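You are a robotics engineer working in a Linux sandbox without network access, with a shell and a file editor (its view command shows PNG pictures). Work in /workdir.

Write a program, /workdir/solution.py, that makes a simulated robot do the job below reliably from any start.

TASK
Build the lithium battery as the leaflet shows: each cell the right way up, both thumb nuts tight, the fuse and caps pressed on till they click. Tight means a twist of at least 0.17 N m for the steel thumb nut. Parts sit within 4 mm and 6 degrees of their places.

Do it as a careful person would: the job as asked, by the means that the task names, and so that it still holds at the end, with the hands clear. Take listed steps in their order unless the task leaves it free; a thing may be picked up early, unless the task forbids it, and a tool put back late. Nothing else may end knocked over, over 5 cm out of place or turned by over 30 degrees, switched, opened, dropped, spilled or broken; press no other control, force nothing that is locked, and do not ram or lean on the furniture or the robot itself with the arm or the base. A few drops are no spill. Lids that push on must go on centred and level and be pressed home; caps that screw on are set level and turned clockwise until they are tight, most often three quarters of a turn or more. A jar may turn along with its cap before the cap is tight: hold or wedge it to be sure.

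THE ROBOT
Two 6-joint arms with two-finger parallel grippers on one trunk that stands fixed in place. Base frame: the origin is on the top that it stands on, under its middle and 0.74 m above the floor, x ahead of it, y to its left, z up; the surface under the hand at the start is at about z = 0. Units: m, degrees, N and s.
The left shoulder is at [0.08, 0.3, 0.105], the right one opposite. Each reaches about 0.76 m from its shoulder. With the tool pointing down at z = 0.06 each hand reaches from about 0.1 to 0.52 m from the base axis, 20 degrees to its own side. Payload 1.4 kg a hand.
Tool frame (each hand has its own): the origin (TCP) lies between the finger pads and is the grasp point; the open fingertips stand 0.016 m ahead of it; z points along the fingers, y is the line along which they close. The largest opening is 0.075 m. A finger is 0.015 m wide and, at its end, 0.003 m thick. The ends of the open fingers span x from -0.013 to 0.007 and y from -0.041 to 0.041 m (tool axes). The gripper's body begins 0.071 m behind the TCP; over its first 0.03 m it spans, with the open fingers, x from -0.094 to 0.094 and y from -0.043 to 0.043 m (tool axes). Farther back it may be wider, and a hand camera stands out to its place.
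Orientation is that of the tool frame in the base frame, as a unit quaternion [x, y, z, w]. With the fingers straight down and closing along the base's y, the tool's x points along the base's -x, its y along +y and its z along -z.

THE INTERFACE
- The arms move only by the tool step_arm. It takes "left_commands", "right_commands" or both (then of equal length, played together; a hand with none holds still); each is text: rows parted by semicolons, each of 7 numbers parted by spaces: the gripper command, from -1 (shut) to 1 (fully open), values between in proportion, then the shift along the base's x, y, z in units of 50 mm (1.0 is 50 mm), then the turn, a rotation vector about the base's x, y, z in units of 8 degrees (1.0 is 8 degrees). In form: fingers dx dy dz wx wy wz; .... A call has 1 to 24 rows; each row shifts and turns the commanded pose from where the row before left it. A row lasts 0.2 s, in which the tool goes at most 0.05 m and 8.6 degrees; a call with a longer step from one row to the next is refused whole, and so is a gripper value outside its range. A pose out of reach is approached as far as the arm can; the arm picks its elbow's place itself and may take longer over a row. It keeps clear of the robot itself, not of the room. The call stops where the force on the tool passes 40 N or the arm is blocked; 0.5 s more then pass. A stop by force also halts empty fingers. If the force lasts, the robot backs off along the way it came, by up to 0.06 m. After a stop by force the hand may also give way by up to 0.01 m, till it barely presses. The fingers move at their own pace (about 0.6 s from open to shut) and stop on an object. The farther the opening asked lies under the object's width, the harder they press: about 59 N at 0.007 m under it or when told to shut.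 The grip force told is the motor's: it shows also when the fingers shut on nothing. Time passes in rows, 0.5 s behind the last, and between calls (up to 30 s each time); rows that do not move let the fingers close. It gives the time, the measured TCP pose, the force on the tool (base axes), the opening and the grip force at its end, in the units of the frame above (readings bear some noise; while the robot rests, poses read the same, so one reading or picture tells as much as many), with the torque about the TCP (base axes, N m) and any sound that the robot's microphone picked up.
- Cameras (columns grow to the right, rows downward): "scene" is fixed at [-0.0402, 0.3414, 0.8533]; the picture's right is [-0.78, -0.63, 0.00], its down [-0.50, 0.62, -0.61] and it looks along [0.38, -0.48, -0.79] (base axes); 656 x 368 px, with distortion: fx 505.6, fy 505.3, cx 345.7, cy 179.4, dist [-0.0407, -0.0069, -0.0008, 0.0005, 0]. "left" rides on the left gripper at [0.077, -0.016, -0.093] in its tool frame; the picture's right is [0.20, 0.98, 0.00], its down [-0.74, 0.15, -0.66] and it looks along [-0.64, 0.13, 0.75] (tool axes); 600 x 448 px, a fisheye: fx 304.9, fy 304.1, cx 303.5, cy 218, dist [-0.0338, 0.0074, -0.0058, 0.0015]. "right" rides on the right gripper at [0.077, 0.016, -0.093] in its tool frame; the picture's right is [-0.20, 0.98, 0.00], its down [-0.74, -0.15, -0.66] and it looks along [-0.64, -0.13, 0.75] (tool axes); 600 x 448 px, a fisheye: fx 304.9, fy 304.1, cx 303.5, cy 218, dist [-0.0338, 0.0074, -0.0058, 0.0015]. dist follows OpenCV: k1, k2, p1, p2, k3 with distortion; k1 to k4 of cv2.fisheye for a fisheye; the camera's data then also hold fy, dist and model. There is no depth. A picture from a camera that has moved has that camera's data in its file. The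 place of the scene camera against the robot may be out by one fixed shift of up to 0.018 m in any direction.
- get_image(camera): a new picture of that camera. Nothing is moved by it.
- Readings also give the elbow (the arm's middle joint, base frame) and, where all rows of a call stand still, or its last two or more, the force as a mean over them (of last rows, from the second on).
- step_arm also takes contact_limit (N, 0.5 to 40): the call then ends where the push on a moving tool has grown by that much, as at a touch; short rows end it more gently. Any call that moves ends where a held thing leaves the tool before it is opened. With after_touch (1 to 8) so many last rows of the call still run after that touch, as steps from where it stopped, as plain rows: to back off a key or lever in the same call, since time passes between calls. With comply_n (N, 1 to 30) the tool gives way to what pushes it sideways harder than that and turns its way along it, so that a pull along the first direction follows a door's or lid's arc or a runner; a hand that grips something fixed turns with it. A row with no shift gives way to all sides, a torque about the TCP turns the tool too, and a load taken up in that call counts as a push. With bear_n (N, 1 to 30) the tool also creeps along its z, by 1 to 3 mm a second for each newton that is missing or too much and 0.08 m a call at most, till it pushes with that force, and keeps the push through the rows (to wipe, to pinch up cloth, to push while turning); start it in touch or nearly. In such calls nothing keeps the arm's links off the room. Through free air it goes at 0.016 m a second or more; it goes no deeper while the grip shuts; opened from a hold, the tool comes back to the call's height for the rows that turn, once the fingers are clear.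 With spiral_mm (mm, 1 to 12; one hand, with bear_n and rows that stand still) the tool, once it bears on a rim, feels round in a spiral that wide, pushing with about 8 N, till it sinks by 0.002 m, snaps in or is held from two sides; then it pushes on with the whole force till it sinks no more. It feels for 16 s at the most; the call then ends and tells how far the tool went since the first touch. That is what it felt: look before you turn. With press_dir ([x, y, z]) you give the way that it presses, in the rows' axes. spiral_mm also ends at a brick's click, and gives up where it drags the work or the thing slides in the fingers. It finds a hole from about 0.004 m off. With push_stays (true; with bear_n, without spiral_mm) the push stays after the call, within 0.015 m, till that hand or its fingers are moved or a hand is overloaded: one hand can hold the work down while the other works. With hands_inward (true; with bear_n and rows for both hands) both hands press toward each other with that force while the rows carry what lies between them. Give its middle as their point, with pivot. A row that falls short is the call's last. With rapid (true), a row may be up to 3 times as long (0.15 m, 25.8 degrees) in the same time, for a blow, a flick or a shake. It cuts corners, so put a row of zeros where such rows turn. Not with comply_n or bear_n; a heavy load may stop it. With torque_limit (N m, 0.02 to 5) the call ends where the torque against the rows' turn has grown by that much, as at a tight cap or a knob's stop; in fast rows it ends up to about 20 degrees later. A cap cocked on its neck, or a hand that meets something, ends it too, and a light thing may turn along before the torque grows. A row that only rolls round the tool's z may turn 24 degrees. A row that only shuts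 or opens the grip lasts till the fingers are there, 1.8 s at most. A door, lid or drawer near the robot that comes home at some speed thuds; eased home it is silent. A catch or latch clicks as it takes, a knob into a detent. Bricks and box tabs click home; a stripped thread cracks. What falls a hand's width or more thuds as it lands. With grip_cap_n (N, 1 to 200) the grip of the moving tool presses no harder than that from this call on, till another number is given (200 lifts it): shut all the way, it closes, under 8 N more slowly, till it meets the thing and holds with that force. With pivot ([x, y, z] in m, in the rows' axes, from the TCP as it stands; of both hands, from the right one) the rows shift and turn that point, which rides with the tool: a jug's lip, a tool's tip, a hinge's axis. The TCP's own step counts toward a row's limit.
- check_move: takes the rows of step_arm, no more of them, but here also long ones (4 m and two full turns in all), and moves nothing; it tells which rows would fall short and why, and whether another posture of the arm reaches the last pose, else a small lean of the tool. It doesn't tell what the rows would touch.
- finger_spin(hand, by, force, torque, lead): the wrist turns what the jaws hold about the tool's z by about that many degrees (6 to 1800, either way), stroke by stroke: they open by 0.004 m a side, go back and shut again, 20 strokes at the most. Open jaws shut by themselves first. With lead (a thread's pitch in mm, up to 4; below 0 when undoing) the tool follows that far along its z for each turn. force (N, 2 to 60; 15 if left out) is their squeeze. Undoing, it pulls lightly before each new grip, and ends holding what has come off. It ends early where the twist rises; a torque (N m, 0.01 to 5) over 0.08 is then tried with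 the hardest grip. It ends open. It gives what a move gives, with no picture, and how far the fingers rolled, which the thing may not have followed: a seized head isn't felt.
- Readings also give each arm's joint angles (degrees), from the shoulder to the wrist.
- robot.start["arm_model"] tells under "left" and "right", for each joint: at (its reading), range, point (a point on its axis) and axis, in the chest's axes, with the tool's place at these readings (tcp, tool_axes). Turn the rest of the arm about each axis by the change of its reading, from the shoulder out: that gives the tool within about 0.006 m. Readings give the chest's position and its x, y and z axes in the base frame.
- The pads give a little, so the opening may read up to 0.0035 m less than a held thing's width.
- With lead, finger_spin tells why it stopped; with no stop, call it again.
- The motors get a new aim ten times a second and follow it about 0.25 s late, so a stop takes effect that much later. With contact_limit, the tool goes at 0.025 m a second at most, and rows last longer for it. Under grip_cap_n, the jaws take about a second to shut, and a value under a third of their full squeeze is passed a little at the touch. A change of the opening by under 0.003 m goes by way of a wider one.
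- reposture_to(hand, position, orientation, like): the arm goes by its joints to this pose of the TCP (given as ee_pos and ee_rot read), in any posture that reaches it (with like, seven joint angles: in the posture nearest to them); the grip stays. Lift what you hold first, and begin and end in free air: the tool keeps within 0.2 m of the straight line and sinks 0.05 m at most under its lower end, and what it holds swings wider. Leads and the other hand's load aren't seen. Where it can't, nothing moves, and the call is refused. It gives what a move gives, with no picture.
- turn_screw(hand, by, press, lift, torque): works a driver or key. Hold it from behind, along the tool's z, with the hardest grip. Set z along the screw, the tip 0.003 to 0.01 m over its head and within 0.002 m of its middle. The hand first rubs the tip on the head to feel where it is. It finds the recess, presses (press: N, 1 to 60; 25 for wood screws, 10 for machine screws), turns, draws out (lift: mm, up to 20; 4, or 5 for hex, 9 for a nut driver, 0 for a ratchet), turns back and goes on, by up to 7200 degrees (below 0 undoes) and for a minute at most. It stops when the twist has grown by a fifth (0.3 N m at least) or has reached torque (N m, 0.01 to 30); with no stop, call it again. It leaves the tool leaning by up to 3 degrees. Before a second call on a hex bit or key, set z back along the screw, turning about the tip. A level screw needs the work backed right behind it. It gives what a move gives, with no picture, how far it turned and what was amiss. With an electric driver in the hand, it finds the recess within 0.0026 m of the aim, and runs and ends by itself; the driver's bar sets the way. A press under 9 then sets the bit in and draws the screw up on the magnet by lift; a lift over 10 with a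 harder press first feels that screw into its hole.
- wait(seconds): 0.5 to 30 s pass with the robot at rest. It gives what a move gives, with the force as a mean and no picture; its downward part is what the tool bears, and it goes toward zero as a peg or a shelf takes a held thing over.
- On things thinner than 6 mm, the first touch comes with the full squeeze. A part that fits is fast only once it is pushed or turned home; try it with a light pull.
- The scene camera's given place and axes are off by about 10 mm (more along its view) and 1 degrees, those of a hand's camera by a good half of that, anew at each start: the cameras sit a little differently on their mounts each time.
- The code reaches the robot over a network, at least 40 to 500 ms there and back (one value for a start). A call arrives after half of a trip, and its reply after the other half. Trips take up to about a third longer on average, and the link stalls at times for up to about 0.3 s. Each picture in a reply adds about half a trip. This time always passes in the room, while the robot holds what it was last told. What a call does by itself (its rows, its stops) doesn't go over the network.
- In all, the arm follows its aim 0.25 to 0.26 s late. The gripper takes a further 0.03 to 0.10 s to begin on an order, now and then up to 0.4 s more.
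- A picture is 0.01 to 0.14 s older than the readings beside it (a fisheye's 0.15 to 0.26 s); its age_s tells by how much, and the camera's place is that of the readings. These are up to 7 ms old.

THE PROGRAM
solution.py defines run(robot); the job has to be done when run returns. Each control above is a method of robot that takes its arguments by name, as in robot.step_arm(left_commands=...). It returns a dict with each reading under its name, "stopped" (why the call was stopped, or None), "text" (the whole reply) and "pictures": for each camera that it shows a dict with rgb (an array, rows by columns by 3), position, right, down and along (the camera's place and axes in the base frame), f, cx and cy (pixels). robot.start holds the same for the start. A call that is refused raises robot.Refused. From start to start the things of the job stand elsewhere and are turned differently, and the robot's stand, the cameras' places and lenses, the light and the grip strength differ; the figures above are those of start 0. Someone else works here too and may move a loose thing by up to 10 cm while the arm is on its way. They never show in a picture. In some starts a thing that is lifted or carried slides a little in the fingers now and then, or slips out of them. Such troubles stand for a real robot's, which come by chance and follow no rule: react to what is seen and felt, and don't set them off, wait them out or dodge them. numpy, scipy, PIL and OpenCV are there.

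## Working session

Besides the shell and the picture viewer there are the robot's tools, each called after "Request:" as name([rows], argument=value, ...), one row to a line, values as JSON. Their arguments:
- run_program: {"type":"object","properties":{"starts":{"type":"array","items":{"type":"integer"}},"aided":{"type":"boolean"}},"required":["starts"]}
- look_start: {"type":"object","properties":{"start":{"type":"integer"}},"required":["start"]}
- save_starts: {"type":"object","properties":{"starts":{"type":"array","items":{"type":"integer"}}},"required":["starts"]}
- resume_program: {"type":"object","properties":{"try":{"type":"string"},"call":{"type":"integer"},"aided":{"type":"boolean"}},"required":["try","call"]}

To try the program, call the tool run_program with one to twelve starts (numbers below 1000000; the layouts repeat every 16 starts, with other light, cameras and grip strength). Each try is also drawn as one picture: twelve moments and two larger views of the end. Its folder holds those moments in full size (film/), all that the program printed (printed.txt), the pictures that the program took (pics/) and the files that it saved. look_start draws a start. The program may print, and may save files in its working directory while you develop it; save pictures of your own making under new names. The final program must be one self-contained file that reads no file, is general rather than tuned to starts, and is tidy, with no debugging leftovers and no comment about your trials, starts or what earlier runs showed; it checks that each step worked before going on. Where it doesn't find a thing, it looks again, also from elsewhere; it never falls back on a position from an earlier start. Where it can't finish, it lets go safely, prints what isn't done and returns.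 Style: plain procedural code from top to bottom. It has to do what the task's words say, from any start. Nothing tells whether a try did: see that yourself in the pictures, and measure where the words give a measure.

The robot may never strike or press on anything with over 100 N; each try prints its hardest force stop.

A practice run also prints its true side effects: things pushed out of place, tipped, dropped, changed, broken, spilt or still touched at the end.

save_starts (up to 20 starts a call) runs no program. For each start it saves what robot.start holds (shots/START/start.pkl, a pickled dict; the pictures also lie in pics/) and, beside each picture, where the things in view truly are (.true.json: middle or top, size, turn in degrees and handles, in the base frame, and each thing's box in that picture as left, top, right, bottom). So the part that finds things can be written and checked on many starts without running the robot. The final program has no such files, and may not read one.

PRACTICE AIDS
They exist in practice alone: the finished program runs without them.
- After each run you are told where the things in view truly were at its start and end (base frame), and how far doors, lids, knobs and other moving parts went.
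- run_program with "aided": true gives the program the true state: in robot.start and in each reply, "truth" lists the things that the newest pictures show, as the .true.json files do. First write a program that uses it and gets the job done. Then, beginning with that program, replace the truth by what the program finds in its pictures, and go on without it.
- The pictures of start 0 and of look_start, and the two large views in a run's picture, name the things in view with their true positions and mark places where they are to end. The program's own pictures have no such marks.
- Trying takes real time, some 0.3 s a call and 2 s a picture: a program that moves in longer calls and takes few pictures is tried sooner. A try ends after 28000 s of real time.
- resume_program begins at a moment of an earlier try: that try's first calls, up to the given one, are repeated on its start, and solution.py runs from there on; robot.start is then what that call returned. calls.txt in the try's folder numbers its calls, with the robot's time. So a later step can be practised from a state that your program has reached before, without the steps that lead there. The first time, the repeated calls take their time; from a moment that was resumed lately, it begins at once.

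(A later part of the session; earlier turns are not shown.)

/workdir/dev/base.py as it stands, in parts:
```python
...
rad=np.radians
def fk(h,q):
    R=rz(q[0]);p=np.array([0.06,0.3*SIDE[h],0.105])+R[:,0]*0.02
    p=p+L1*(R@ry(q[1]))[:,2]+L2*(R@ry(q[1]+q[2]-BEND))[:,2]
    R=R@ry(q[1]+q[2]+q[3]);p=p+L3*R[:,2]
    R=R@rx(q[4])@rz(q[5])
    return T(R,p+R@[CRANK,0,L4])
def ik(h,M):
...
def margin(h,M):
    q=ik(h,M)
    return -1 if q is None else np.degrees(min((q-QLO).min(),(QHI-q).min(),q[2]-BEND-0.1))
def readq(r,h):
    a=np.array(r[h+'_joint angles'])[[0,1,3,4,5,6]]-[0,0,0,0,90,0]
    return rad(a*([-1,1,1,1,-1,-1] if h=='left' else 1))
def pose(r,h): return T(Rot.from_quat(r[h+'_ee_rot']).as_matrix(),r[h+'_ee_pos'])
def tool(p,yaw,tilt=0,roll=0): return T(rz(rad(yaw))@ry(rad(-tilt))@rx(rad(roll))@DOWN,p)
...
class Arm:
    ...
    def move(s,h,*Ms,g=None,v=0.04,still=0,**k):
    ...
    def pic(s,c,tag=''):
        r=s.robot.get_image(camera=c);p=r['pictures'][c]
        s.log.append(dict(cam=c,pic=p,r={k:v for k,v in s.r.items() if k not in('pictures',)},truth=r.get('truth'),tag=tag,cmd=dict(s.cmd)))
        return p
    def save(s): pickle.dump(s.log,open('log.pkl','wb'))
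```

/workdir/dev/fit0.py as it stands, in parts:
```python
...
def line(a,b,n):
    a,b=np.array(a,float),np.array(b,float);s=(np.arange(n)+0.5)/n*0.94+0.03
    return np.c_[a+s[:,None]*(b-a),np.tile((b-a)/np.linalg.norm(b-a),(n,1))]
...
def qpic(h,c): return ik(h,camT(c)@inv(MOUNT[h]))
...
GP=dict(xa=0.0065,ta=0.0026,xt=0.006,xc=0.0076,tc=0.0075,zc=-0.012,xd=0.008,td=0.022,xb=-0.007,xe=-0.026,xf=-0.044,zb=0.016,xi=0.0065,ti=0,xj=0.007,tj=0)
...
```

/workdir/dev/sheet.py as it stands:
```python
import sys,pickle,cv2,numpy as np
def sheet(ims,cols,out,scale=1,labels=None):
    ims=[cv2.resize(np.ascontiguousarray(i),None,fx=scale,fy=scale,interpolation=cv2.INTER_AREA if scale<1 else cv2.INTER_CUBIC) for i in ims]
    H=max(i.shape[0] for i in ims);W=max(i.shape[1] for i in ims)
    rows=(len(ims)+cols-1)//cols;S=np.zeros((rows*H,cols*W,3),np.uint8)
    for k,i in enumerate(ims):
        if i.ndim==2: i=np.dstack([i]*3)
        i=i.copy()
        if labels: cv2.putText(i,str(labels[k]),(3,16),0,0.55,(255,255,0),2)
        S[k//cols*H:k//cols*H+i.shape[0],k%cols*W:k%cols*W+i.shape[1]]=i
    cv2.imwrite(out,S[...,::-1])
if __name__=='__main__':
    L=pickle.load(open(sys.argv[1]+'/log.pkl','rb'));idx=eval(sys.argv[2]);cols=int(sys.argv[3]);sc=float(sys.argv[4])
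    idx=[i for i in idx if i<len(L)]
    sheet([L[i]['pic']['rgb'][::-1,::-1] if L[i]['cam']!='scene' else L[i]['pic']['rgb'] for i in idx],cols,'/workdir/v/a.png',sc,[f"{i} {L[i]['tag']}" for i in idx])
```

View /workdir/v/a.png

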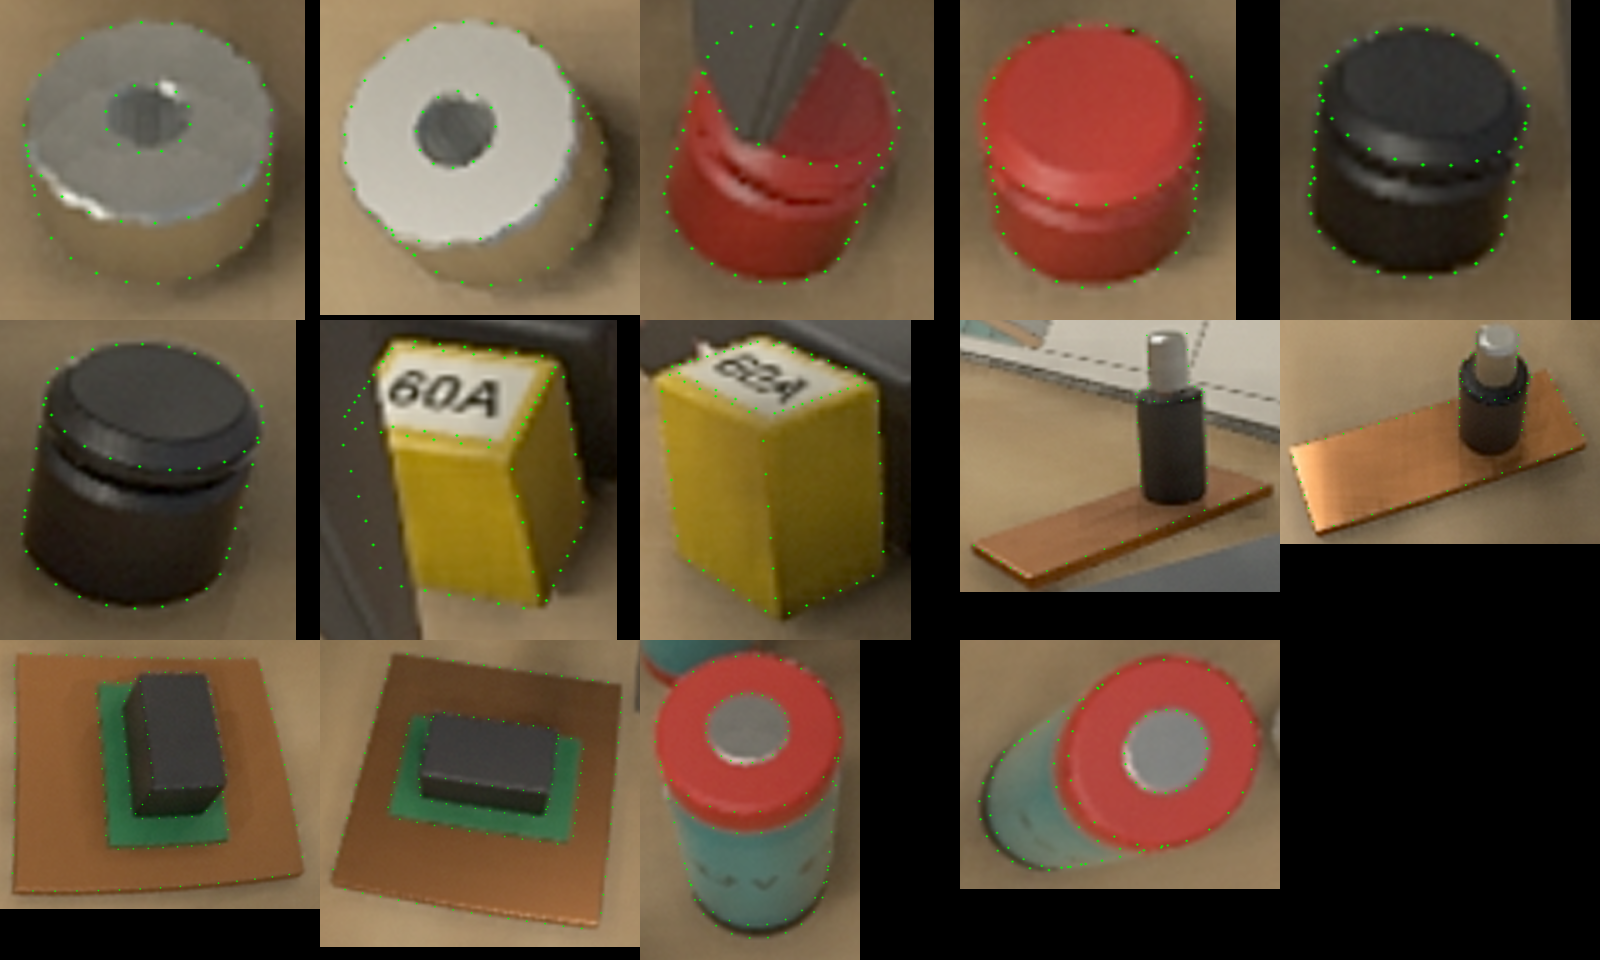

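```bash
cd /workdir
cat > dev/e2.py <<'EOF'
def run(robot):
    a=Arm(robot)
    def best(h,p,yaw):
        for t in range(0,45,2):
            if margin(h,tool(p,yaw,t))>3: return tool(p,yaw,t)
        return None
    def go(h,p,yaw,tag):
        M=best(h,p,yaw)
        if M is None: print('skip',tag); return
        a.move(h,M,still=2); a.pic(h,tag)
    a.move('left',tool([0.33,0.33,0.18],0,10))
    h='right'
    a.move(h,tool([0.36,-0.3,0.17],0,10))
    for p,yaw in [((0.36,-0.46,0.17),-10),((0.22,-0.46,0.16),-10),((0.23,-0.27,0.165),0),((0.36,-0.28,0.17),0),((0.36,-0.12,0.17),10),((0.22,-0.12,0.165),10),((0.22,0.02,0.165),20),((0.35,0.02,0.17),30),((0.34,-0.1,0.16),70),((0.33,-0.2,0.165),-50)]:
        go(h,p,yaw,'R')
    a.move(h,tool([0.25,-0.45,0.17],-30,10),g=-1)
    a.pic(h,'shut');a.pic('scene','scene')
    h='left'
    for p,yaw in [((0.36,0.2,0.17),0),((0.22,0.15,0.165),-10),((0.25,0.03,0.165),-25),((0.36,0.03,0.17),-35)]:
        go(h,p,yaw,'L')
    a.save()
EOF
cat dev/base.py dev/e2.py > solution.py
```

```text
(no output)
```

Request:
run_program(starts=[16,17,18,19,21,22,23,24], aided=true)

```text
start 16: the program ran to its end; ended at 33 s after 33 calls; force stops 0; side effects: none; picture: runs/007_start16/film.png
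truly, at the start (base frame, m): 
truly, at the end (base frame, m): 
STOP stopped in row 3 (right hand): the arm was blocked; the commanded pose is now the measured one
STOP stopped in row 7 (right hand): the arm was blocked (forearm on something outside); the commanded pose is now the measured one

start 17: the program ran to its end; ended at 47 s after 33 calls; force stops 0; side effects: none; picture: runs/007_start17/film.png
truly, at the start (base frame, m): 
truly, at the end (base frame, m):

start 18: the program ran to its end; ended at 38 s after 33 calls; force stops 0; side effects: none; picture: runs/007_start18/film.png
truly, at the start (base frame, m): 
truly, at the end (base frame, m):

start 19: the program ran to its end; ended at 36 s after 33 calls; force stops 1, the hardest at 40 N; side effects: none; picture: runs/007_start19/film.png
truly, at the start (base frame, m): 
truly, at the end (base frame, m): 
STOP stopped in row 4 (right hand): the arm was blocked; the commanded pose is now the measured one
STOP stopped in row 7 (right hand): the force on the tool passed its limit at 40 N (the readings are from after the stop); the commanded pose is now the measured one

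start 21: the program ran to its end; ended at 34 s after 33 calls; force stops 0; side effects: none; picture: runs/007_start21/film.png
truly, at the start (base frame, m): black cell holder middle [0.343, -0.243, 0.057], turned 92.0 degrees; lithium cell middle [0.225, -0.058, 0.035], turned -112.0 degrees; lithium cell middle [0.327, -0.106, 0.035], turned -76.0 degrees; lithium cell middle [0.186, 0.003, 0.035], turned -74.0 degrees; lithium cell middle [0.368, 0.029, 0.035], turned -50.0 degrees; lithium cell middle [0.421, 0.091, 0.035], turned 91.0 degrees; lithium cell middle [0.413, -0.038, 0.035], turned -86.0 degrees; lithium cell middle [0.199, 0.085, 0.035], turned -71.0 degrees; lithium cell middle [0.288, -0.026, 0.035], turned -80.0 degrees; orange cell frame middle [0.195, -0.482, 0.005], turned -13.0 degrees; wide copper link middle [0.487, -0.001, 0.009], turned -147.0 degrees; red terminal link middle [0.46, -0.163, 0.019], turned -129.0 degrees; black terminal link middle [0.491, -0.306, 0.019], turned 138.0 degrees; grey battery cover middle [0.444, -0.472, 0.016], turned -101.0 degrees; steel thumb nut middle [0.186, -0.135, 0.009], turned -102.0 degrees; steel thumb nut middle [0.23, -0.169, 0.009], turned -81.0 degrees
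truly, at the end (base frame, m): black cell holder middle [0.343, -0.243, 0.057], turned 92.0 degrees; lithium cell middle [0.225, -0.058, 0.035], turned -112.0 degrees; lithium cell middle [0.327, -0.106, 0.035], turned -76.0 degrees; lithium cell middle [0.186, 0.003, 0.035], turned -74.0 degrees; lithium cell middle [0.368, 0.029, 0.035], turned -50.0 degrees; lithium cell middle [0.421, 0.091, 0.035], turned 91.0 degrees; lithium cell middle [0.413, -0.038, 0.035], turned -86.0 degrees; lithium cell middle [0.199, 0.085, 0.035], turned -71.0 degrees; lithium cell middle [0.288, -0.026, 0.035], turned -80.0 degrees; orange cell frame middle [0.195, -0.482, 0.005], turned -13.0 degrees; wide copper link middle [0.487, -0.001, 0.009], turned -147.0 degrees; red terminal link middle [0.46, -0.163, 0.019], turned -129.0 degrees; black terminal link middle [0.491, -0.306, 0.019], turned 138.0 degrees; grey battery cover middle [0.444, -0.472, 0.016], turned -101.0 degrees; steel thumb nut middle [0.186, -0.135, 0.009], turned -102.0 degrees; steel thumb nut middle [0.23, -0.169, 0.009], turned -81.0 degrees

start 22: the program ran to its end; ended at 46 s after 33 calls; force stops 0; side effects: none; picture: runs/007_start22/film.png
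truly, at the start (base frame, m): 
truly, at the end (base frame, m): 
STOP stopped in row 4 (right hand): the arm was blocked (hand on something outside); the commanded pose is now the measured one

start 23: the program ran to its end; ended at 46 s after 33 calls; force stops 0; side effects: none; picture: runs/007_start23/film.png
truly, at the start (base frame, m): 
truly, at the end (base frame, m):

start 24: the program ran to its end; ended at 48 s after 33 calls; force stops 0; side effects: none; picture: runs/007_start24/film.png
truly, at the start (base frame, m): 
truly, at the end (base frame, m):
```

```bash
cd /workdir; ls runs; ls -la --time-style=full-iso runs/*/log.pkl
```

```text
002_start0
003_start4
004_start4
005_start0
006_start4
007_start16
007_start17
007_start18
007_start19
007_start21
007_start22
007_start23
007_start24
-rw-r--r-- 1 agent agent  8081728 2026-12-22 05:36:51.320849636 +0000 runs/004_start4/log.pkl
-rw-r--r-- 1 agent agent 42309542 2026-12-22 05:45:21.208868272 +0000 runs/006_start4/log.pkl
-rw-r--r-- 1 agent agent 12862730 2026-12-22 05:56:56.660893690 +0000 runs/007_start16/log.pkl
-rw-r--r-- 1 agent agent 12861418 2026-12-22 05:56:44.552893247 +0000 runs/007_start17/log.pkl
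-rw-r--r-- 1 agent agent 12861432 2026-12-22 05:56:36.696892960 +0000 runs/007_start18/log.pkl
-rw-r--r-- 1 agent agent 12862949 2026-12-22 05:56:54.156893598 +0000 runs/007_start19/log.pkl
-rw-r--r-- 1 agent agent 12934313 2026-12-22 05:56:32.976892824 +0000 runs/007_start21/log.pkl
-rw-r--r-- 1 agent agent 12862825 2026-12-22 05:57:07.044894070 +0000 runs/007_start22/log.pkl
-rw-r--r-- 1 agent agent 12861466 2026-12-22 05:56:42.244893163 +0000 runs/007_start23/log.pkl
-rw-r--r-- 1 agent agent 12861418 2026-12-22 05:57:07.788894097 +0000 runs/007_start24/log.pkl
```

```bash
cd /workdir; sed -i 's/((0.36,-0.46,0.17),-10),((0.22,-0.46,0.16),-10)/((0.36,-0.33,0.17),-25),((0.22,-0.33,0.16),-25)/; s/tool(\[0.25,-0.45,0.17\],-30,10)/tool([0.2,-0.33,0.17],-10,10)/' dev/e2.py; cat dev/base.py dev/e2.py > solution.py
```

```text
(no output)
```

Request:
run_program(starts=[25,27,28,29,30,31,32,35,38,33,34,40], aided=true)

```text
start 25: the program ran to its end; ended at 34 s after 33 calls; force stops 0; side effects: none; picture: runs/008_start25/film.png
truly, at the start (base frame, m): 
truly, at the end (base frame, m):

start 27: the program ran to its end; ended at 35 s after 33 calls; force stops 0; side effects: none; picture: runs/008_start27/film.png
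truly, at the start (base frame, m): black cell holder middle [0.361, -0.229, 0.057], turned -82.0 degrees; lithium cell middle [0.261, -0.049, 0.035], turned -71.0 degrees; lithium cell middle [0.343, 0.014, 0.035], turned -79.0 degrees; lithium cell middle [0.217, 0.018, 0.035], turned -60.0 degrees; lithium cell middle [0.495, 0.032, 0.035], turned -102.0 degrees; lithium cell middle [0.406, 0.078, 0.035], turned -160.0 degrees; lithium cell middle [0.404, -0.005, 0.035], turned -103.0 degrees; lithium cell middle [0.237, 0.096, 0.035], turned -115.0 degrees; lithium cell middle [0.376, -0.062, 0.035], turned -74.0 degrees; orange cell frame middle [0.209, -0.473, 0.005], turned -133.0 degrees; wide copper link middle [0.481, -0.177, 0.009], turned -83.0 degrees; red terminal link middle [0.494, -0.05, 0.019], turned 127.0 degrees; black terminal link middle [0.489, -0.312, 0.019], turned -80.0 degrees; grey battery cover middle [0.446, -0.465, 0.016], turned -98.0 degrees; steel thumb nut middle [0.192, -0.122, 0.009], turned -111.0 degrees; steel thumb nut middle [0.262, -0.103, 0.009], turned -86.0 degrees
truly, at the end (base frame, m): black cell holder middle [0.361, -0.229, 0.057], turned -82.0 degrees; lithium cell middle [0.261, -0.049, 0.035], turned -71.0 degrees; lithium cell middle [0.343, 0.014, 0.035], turned -79.0 degrees; lithium cell middle [0.217, 0.018, 0.035], turned -60.0 degrees; lithium cell middle [0.495, 0.032, 0.035], turned -102.0 degrees; lithium cell middle [0.406, 0.078, 0.035], turned -160.0 degrees; lithium cell middle [0.404, -0.005, 0.035], turned -103.0 degrees; lithium cell middle [0.237, 0.096, 0.035], turned -115.0 degrees; lithium cell middle [0.376, -0.062, 0.035], turned -74.0 degrees; orange cell frame middle [0.209, -0.473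, 0.005], turned -133.0 degrees; wide copper link middle [0.481, -0.177, 0.009], turned -83.0 degrees; red terminal link middle [0.494, -0.05, 0.019], turned 127.0 degrees; black terminal link middle [0.489, -0.312, 0.019], turned -80.0 degrees; grey battery cover middle [0.446, -0.465, 0.016], turned -98.0 degrees; steel thumb nut middle [0.192, -0.122, 0.009], turned -111.0 degrees; steel thumb nut middle [0.262, -0.103, 0.009], turned -86.0 degrees

start 28: the program ran to its end; ended at 34 s after 33 calls; force stops 0; side effects: none; picture: runs/008_start28/film.png
truly, at the start (base frame, m): 
truly, at the end (base frame, m):

start 29: the program ran to its end; ended at 32 s after 33 calls; force stops 0; side effects: none; picture: runs/008_start29/film.png
truly, at the start (base frame, m): 
truly, at the end (base frame, m):

start 30: the program ran to its end; ended at 49 s after 33 calls; force stops 0; side effects: none; picture: runs/008_start30/film.png
truly, at the start (base frame, m): 
truly, at the end (base frame, m):

start 31: the program ran to its end; ended at 34 s after 33 calls; force stops 0; side effects: none; picture: runs/008_start31/film.png
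truly, at the start (base frame, m): 
truly, at the end (base frame, m):

start 32: the program ran to its end; ended at 33 s after 33 calls; force stops 0; side effects: none; picture: runs/008_start32/film.png
truly, at the start (base frame, m): 
truly, at the end (base frame, m):

start 35: the program ran to its end; ended at 33 s after 33 calls; force stops 0; side effects: none; picture: runs/008_start35/film.png
truly, at the start (base frame, m): 
truly, at the end (base frame, m):

start 38: the program ran to its end; ended at 33 s after 33 calls; force stops 0; side effects: none; picture: runs/008_start38/film.png
truly, at the start (base frame, m): 
truly, at the end (base frame, m):

start 33: the program ran to its end; ended at 36 s after 33 calls; force stops 0; side effects: none; picture: runs/008_start33/film.png
truly, at the start (base frame, m): 
truly, at the end (base frame, m):

start 34: the program ran to its end; ended at 40 s after 33 calls; force stops 0; side effects: none; picture: runs/008_start34/film.png
truly, at the start (base frame, m): 
truly, at the end (base frame, m):

start 40: the program ran to its end; ended at 41 s after 33 calls; force stops 0; side effects: none; picture: runs/008_start40/film.png
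truly, at the start (base frame, m): 
truly, at the end (base frame, m):
```

```bash
cd /workdir; python3 dev/sheet.py runs/008_start31 "range(16)" 4 0.7
```

```text
(no output)
```

View /workdir/v/a.png

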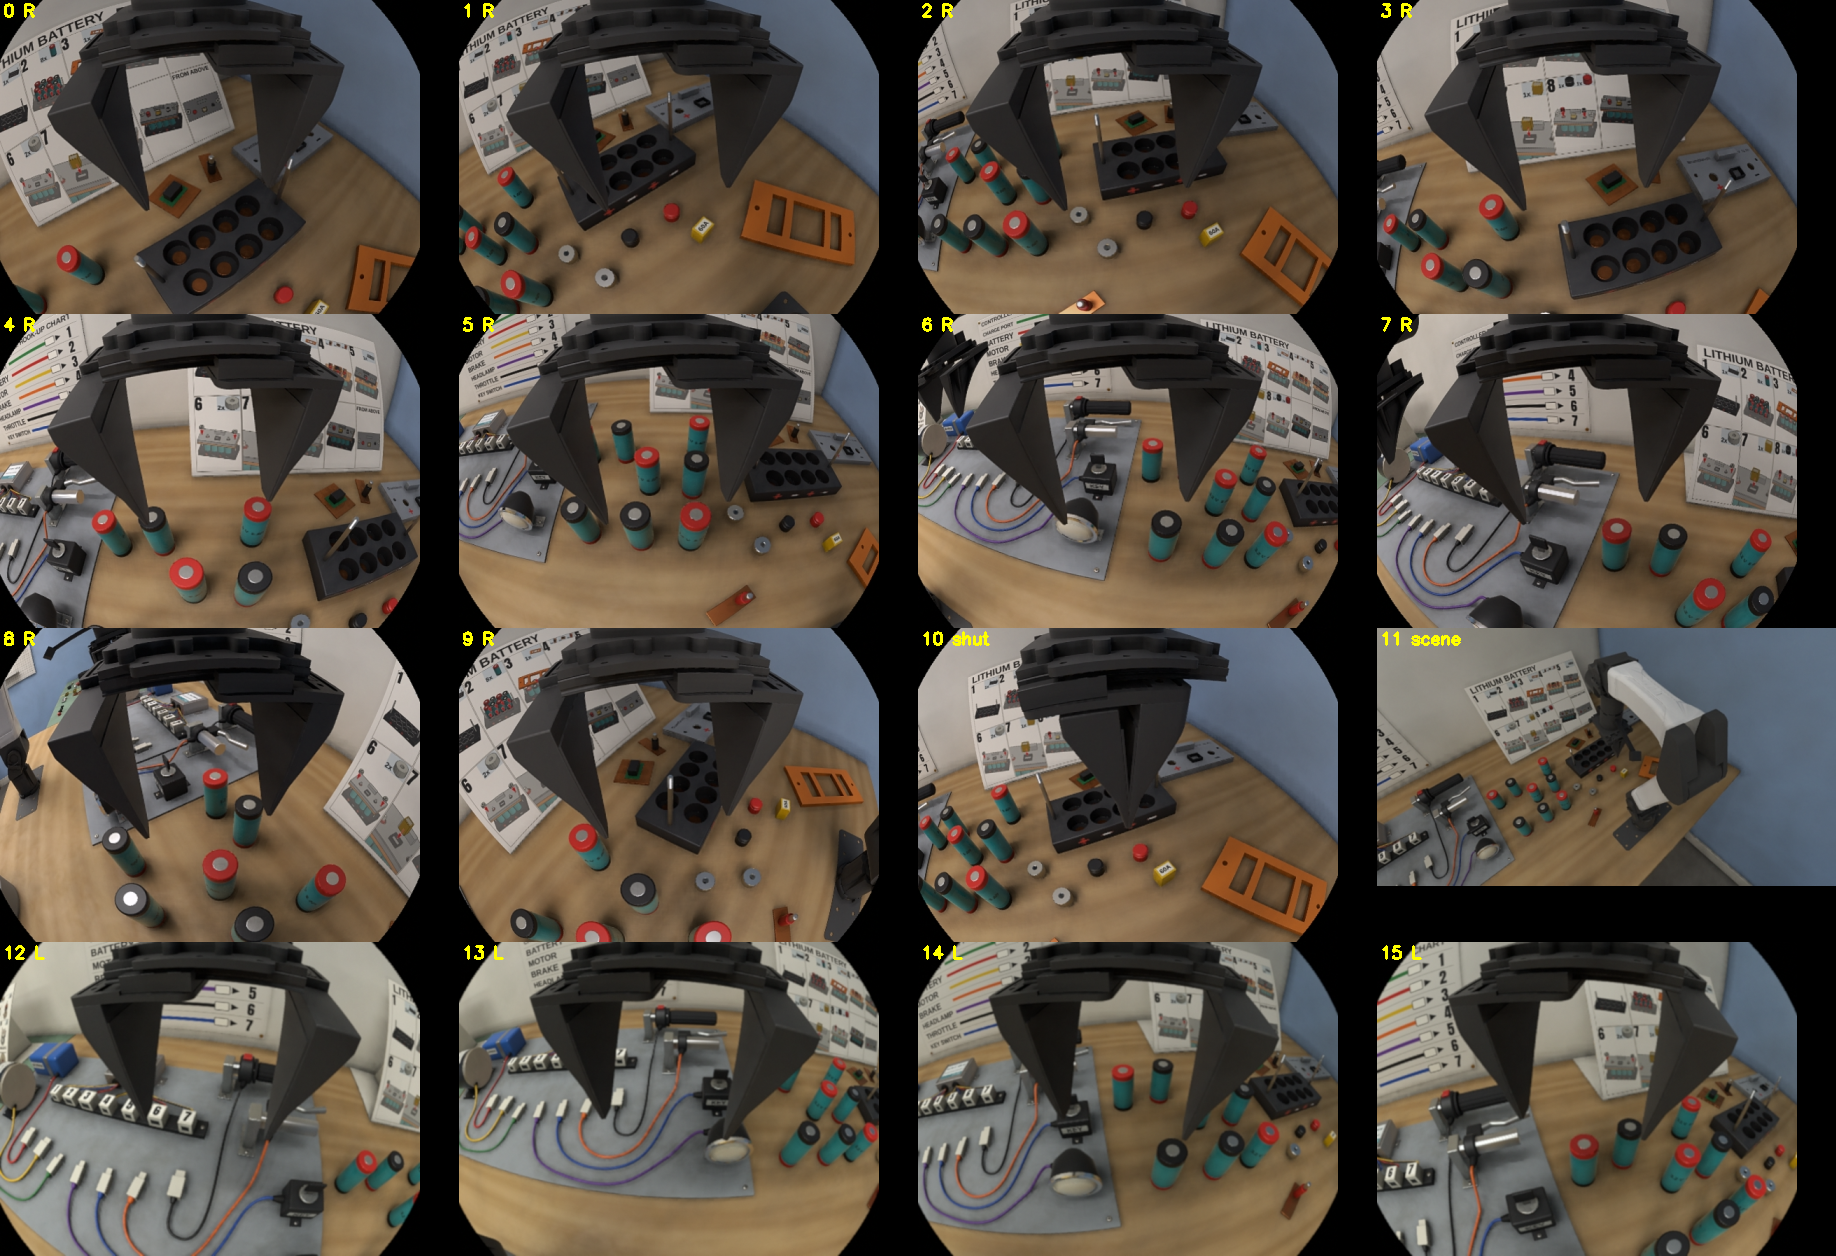

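```bash
cd /workdir; cat > /tmp/t.py <<'EOF'
import sys,glob; sys.path.insert(0,'/workdir/dev')
from fit0 import *
for d in ['runs/006_start4']+sorted(glob.glob('runs/008*'))[:7]:
    L=[e for e in pickle.load(open(d+'/log.pkl','rb')) if e['cam']=='right'];D=[];E=[];Q=[]
    for a,b in zip(L,L[1:]):
        qa,qb=ik('right',a['cmd']['right']),ik('right',b['cmd']['right']);D.append(np.degrees(qb-qa));E.append(np.degrees(qb-qpic('right',b['pic'])));Q.append(qb)
    D,E=np.array(D),np.array(E);s=d[-7:]
    for j in range(6):
        p,m=E[D[:,j]>3,j],E[D[:,j]<-3,j]
        s+=f' | {p.mean():5.2f}({p.std():.2f}) {m.mean():5.2f}({m.std():.2f})' if len(p) and len(m) else ' | -'
    print(s)
EOF
python3 /tmp/t.py
cat > dev/e3.py <<'EOF'
def run(robot):
    a=Arm(robot);h='right';rng=np.random.default_rng(1);log=[]
    M=tool([0.36,-0.2,0.15],20,12);a.move(h,M,still=2);q=ik(h,M)
    def go(q,tag,still=0):
        a.move(h,fk(h,q),still=still);log.append((tag,q.copy(),readq(a.r,h),pose(a.r,h),a.r[h+'_contact_force']))
    for s in (1,-1,1):
        for k in range(10):
            q=q+s*rad(0.25)*np.array([1,1,1,1,1,1]);go(q,'ramp')
    for k in range(25):
        q=q+rad(rng.choice([-1,1],6)*rng.uniform(0.3,2,6));go(q,'rand')
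        if k%5==0: go(q,'hold',2)
    for k in range(8):
        q=q+rad(rng.choice([-1,1],6)*rng.uniform(0.3,2,6));go(q,'pre')
        A=(1.4,-1.2,1.0,-0.85,0.7,-0.6,0.5,-0.4) if k%2 else (1.3,1.3,-1.0,-1.0,0.8,0.8,-0.6,-0.6,0.45,0.45,-0.3,-0.3)
        a.move(h,*[fk(h,q+rad(x)*np.array([1,1,-1,1,1,1])) for x in A+(0,)]);log.append((f'dith{k%2}',q.copy(),readq(a.r,h),pose(a.r,h),a.r[h+'_contact_force']))
    pickle.dump(log,open('log.pkl','wb'))
EOF
cat dev/base.py dev/e3.py > solution.py
```

```text
_start4 |  0.97(1.71)  0.75(2.01) |  0.81(0.28) -0.43(0.61) |  0.21(0.79) -0.99(1.24) |  0.31(0.50) -0.40(0.15) |  0.11(0.26) -0.15(0.26) | -2.34(11.51) -4.78(13.74)
start25 |  0.20(0.19) -0.26(0.39) |  0.16(0.53) -0.39(0.40) |  0.27(0.38)  0.21(1.01) | - |  0.33(0.13) -0.17(0.00) |  0.10(0.08) -0.37(0.26)
start27 |  0.53(0.26) -0.16(0.55) |  0.57(0.20) -0.65(0.15) |  0.39(0.34) -0.36(0.45) | - |  0.52(0.12) -0.25(0.00) |  0.49(0.28) -0.39(0.59)
start28 |  0.15(0.16) -0.30(0.15) |  0.56(0.06) -0.63(0.17) |  0.35(0.21) -0.55(0.12) | - |  0.23(0.07) -0.41(0.00) |  0.39(0.26) -0.48(0.13)
start29 |  0.19(0.19) -0.06(0.28) |  0.59(0.30) -0.42(0.17) |  0.29(0.32) -0.95(0.29) | - |  0.36(0.12) -0.33(0.00) |  0.33(0.09) -0.32(0.36)
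start30 |  0.33(0.08) -0.37(0.23) |  0.65(0.11) -0.59(0.38) |  0.34(0.30) -0.73(0.22) | - |  0.43(0.05) -0.30(0.00) |  0.37(0.16) -0.29(0.34)
start31 |  0.10(0.14) -0.35(0.33) |  1.17(0.48) -0.24(0.35) | -0.39(0.25) -1.96(0.84) | - |  0.37(0.07) -0.18(0.00) |  0.26(0.17) -0.70(0.41)
start32 |  0.04(0.08) -0.29(0.23) |  0.48(0.27) -0.47(0.32) |  0.30(0.32) -0.70(0.37) | - |  0.48(0.07) -0.38(0.00) |  0.24(0.23) -0.43(0.20)
```

Request:
run_program(starts=[0,1,2], aided=true)

```text
start 0: the program ran to its end; ended at 98 s after 77 calls; force stops 0; side effects: none; picture: runs/009_start0/film.png
truly, at the start (base frame, m): 
truly, at the end (base frame, m):

start 1: the program ran to its end; ended at 104 s after 77 calls; force stops 0; side effects: none; picture: runs/009_start1/film.png
truly, at the start (base frame, m): 
truly, at the end (base frame, m):

start 2: the program ran to its end; ended at 105 s after 77 calls; force stops 0; side effects: none; picture: runs/009_start2/film.png
truly, at the start (base frame, m): 
truly, at the end (base frame, m):
```

```bash
cd /workdir; cat > /tmp/t.py <<'EOF'
import sys,glob; sys.path.insert(0,'/workdir/dev')
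from fit0 import *
W,Hh=1500,130;im=np.full((Hh*6,W,3),255,np.uint8)
for n,d in enumerate(sorted(glob.glob('runs/009*'))):
    L=pickle.load(open(d+'/log.pkl','rb'))
    c=np.degrees([l[1] for l in L]);q=np.degrees([ik('right',l[3]) for l in L]);q2=np.degrees([l[2] for l in L]);e=c-q
    print(d,'ik-vs-joint sd',(q-q2).std(0).round(3))
    for t in ('dith0','dith1'): m=[l[0]==t for l in L];print(t,e[m].mean(0).round(2),e[m].std(0).round(2))
    dq=np.diff(q,axis=0,prepend=q[:1]);dc=np.diff(c,axis=0,prepend=c[:1])
    for j in range(6):
        cv2.line(im,(0,j*Hh+65),(W,j*Hh+65),(200,200,200))
        pts=np.c_[np.arange(len(L))*19+10,j*Hh+65-e[:,j]*50].astype(np.int32);cv2.polylines(im,[pts],False,[(255,0,0),(0,150,0),(0,0,255)][n],1,cv2.LINE_AA)
        for p,m in zip(pts,abs(dq[:,j])>0.12):
            if m: cv2.circle(im,tuple(map(int,p)),3,[(255,0,0),(0,150,0),(0,0,255)][n],-1)
cv2.imwrite('v/a.png',im)
EOF
python3 /tmp/t.py
```

```text
runs/009_start0 ik-vs-joint sd [0.048 0.062 0.069 0.062 0.053 0.055]
dith0 [ 0.01  0.   -0.17  0.06 -0.08 -0.2 ] [0.04 0.1  0.1  0.1  0.03 0.11]
dith1 [-0.   -0.09 -0.12  0.04  0.   -0.16] [0.05 0.14 0.19 0.09 0.06 0.14]
runs/009_start1 ik-vs-joint sd [0.045 0.059 0.06  0.062 0.055 0.057]
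dith0 [-0.02 -0.27  0.16 -0.28 -0.06 -0.08] [0.08 0.1  0.14 0.1  0.1  0.16]
dith1 [-0.09 -0.27  0.13 -0.12 -0.04  0.01] [0.06 0.11 0.08 0.12 0.09 0.13]
runs/009_start2 ik-vs-joint sd [0.04  0.058 0.064 0.056 0.053 0.06 ]
dith0 [ 0.02 -0.04 -0.15  0.12  0.09  0.05] [0.12 0.12 0.15 0.1  0.11 0.14]
dith1 [ 0.05 -0.1  -0.15  0.02  0.03  0.06] [0.08 0.13 0.12 0.13 0.04 0.09]
```

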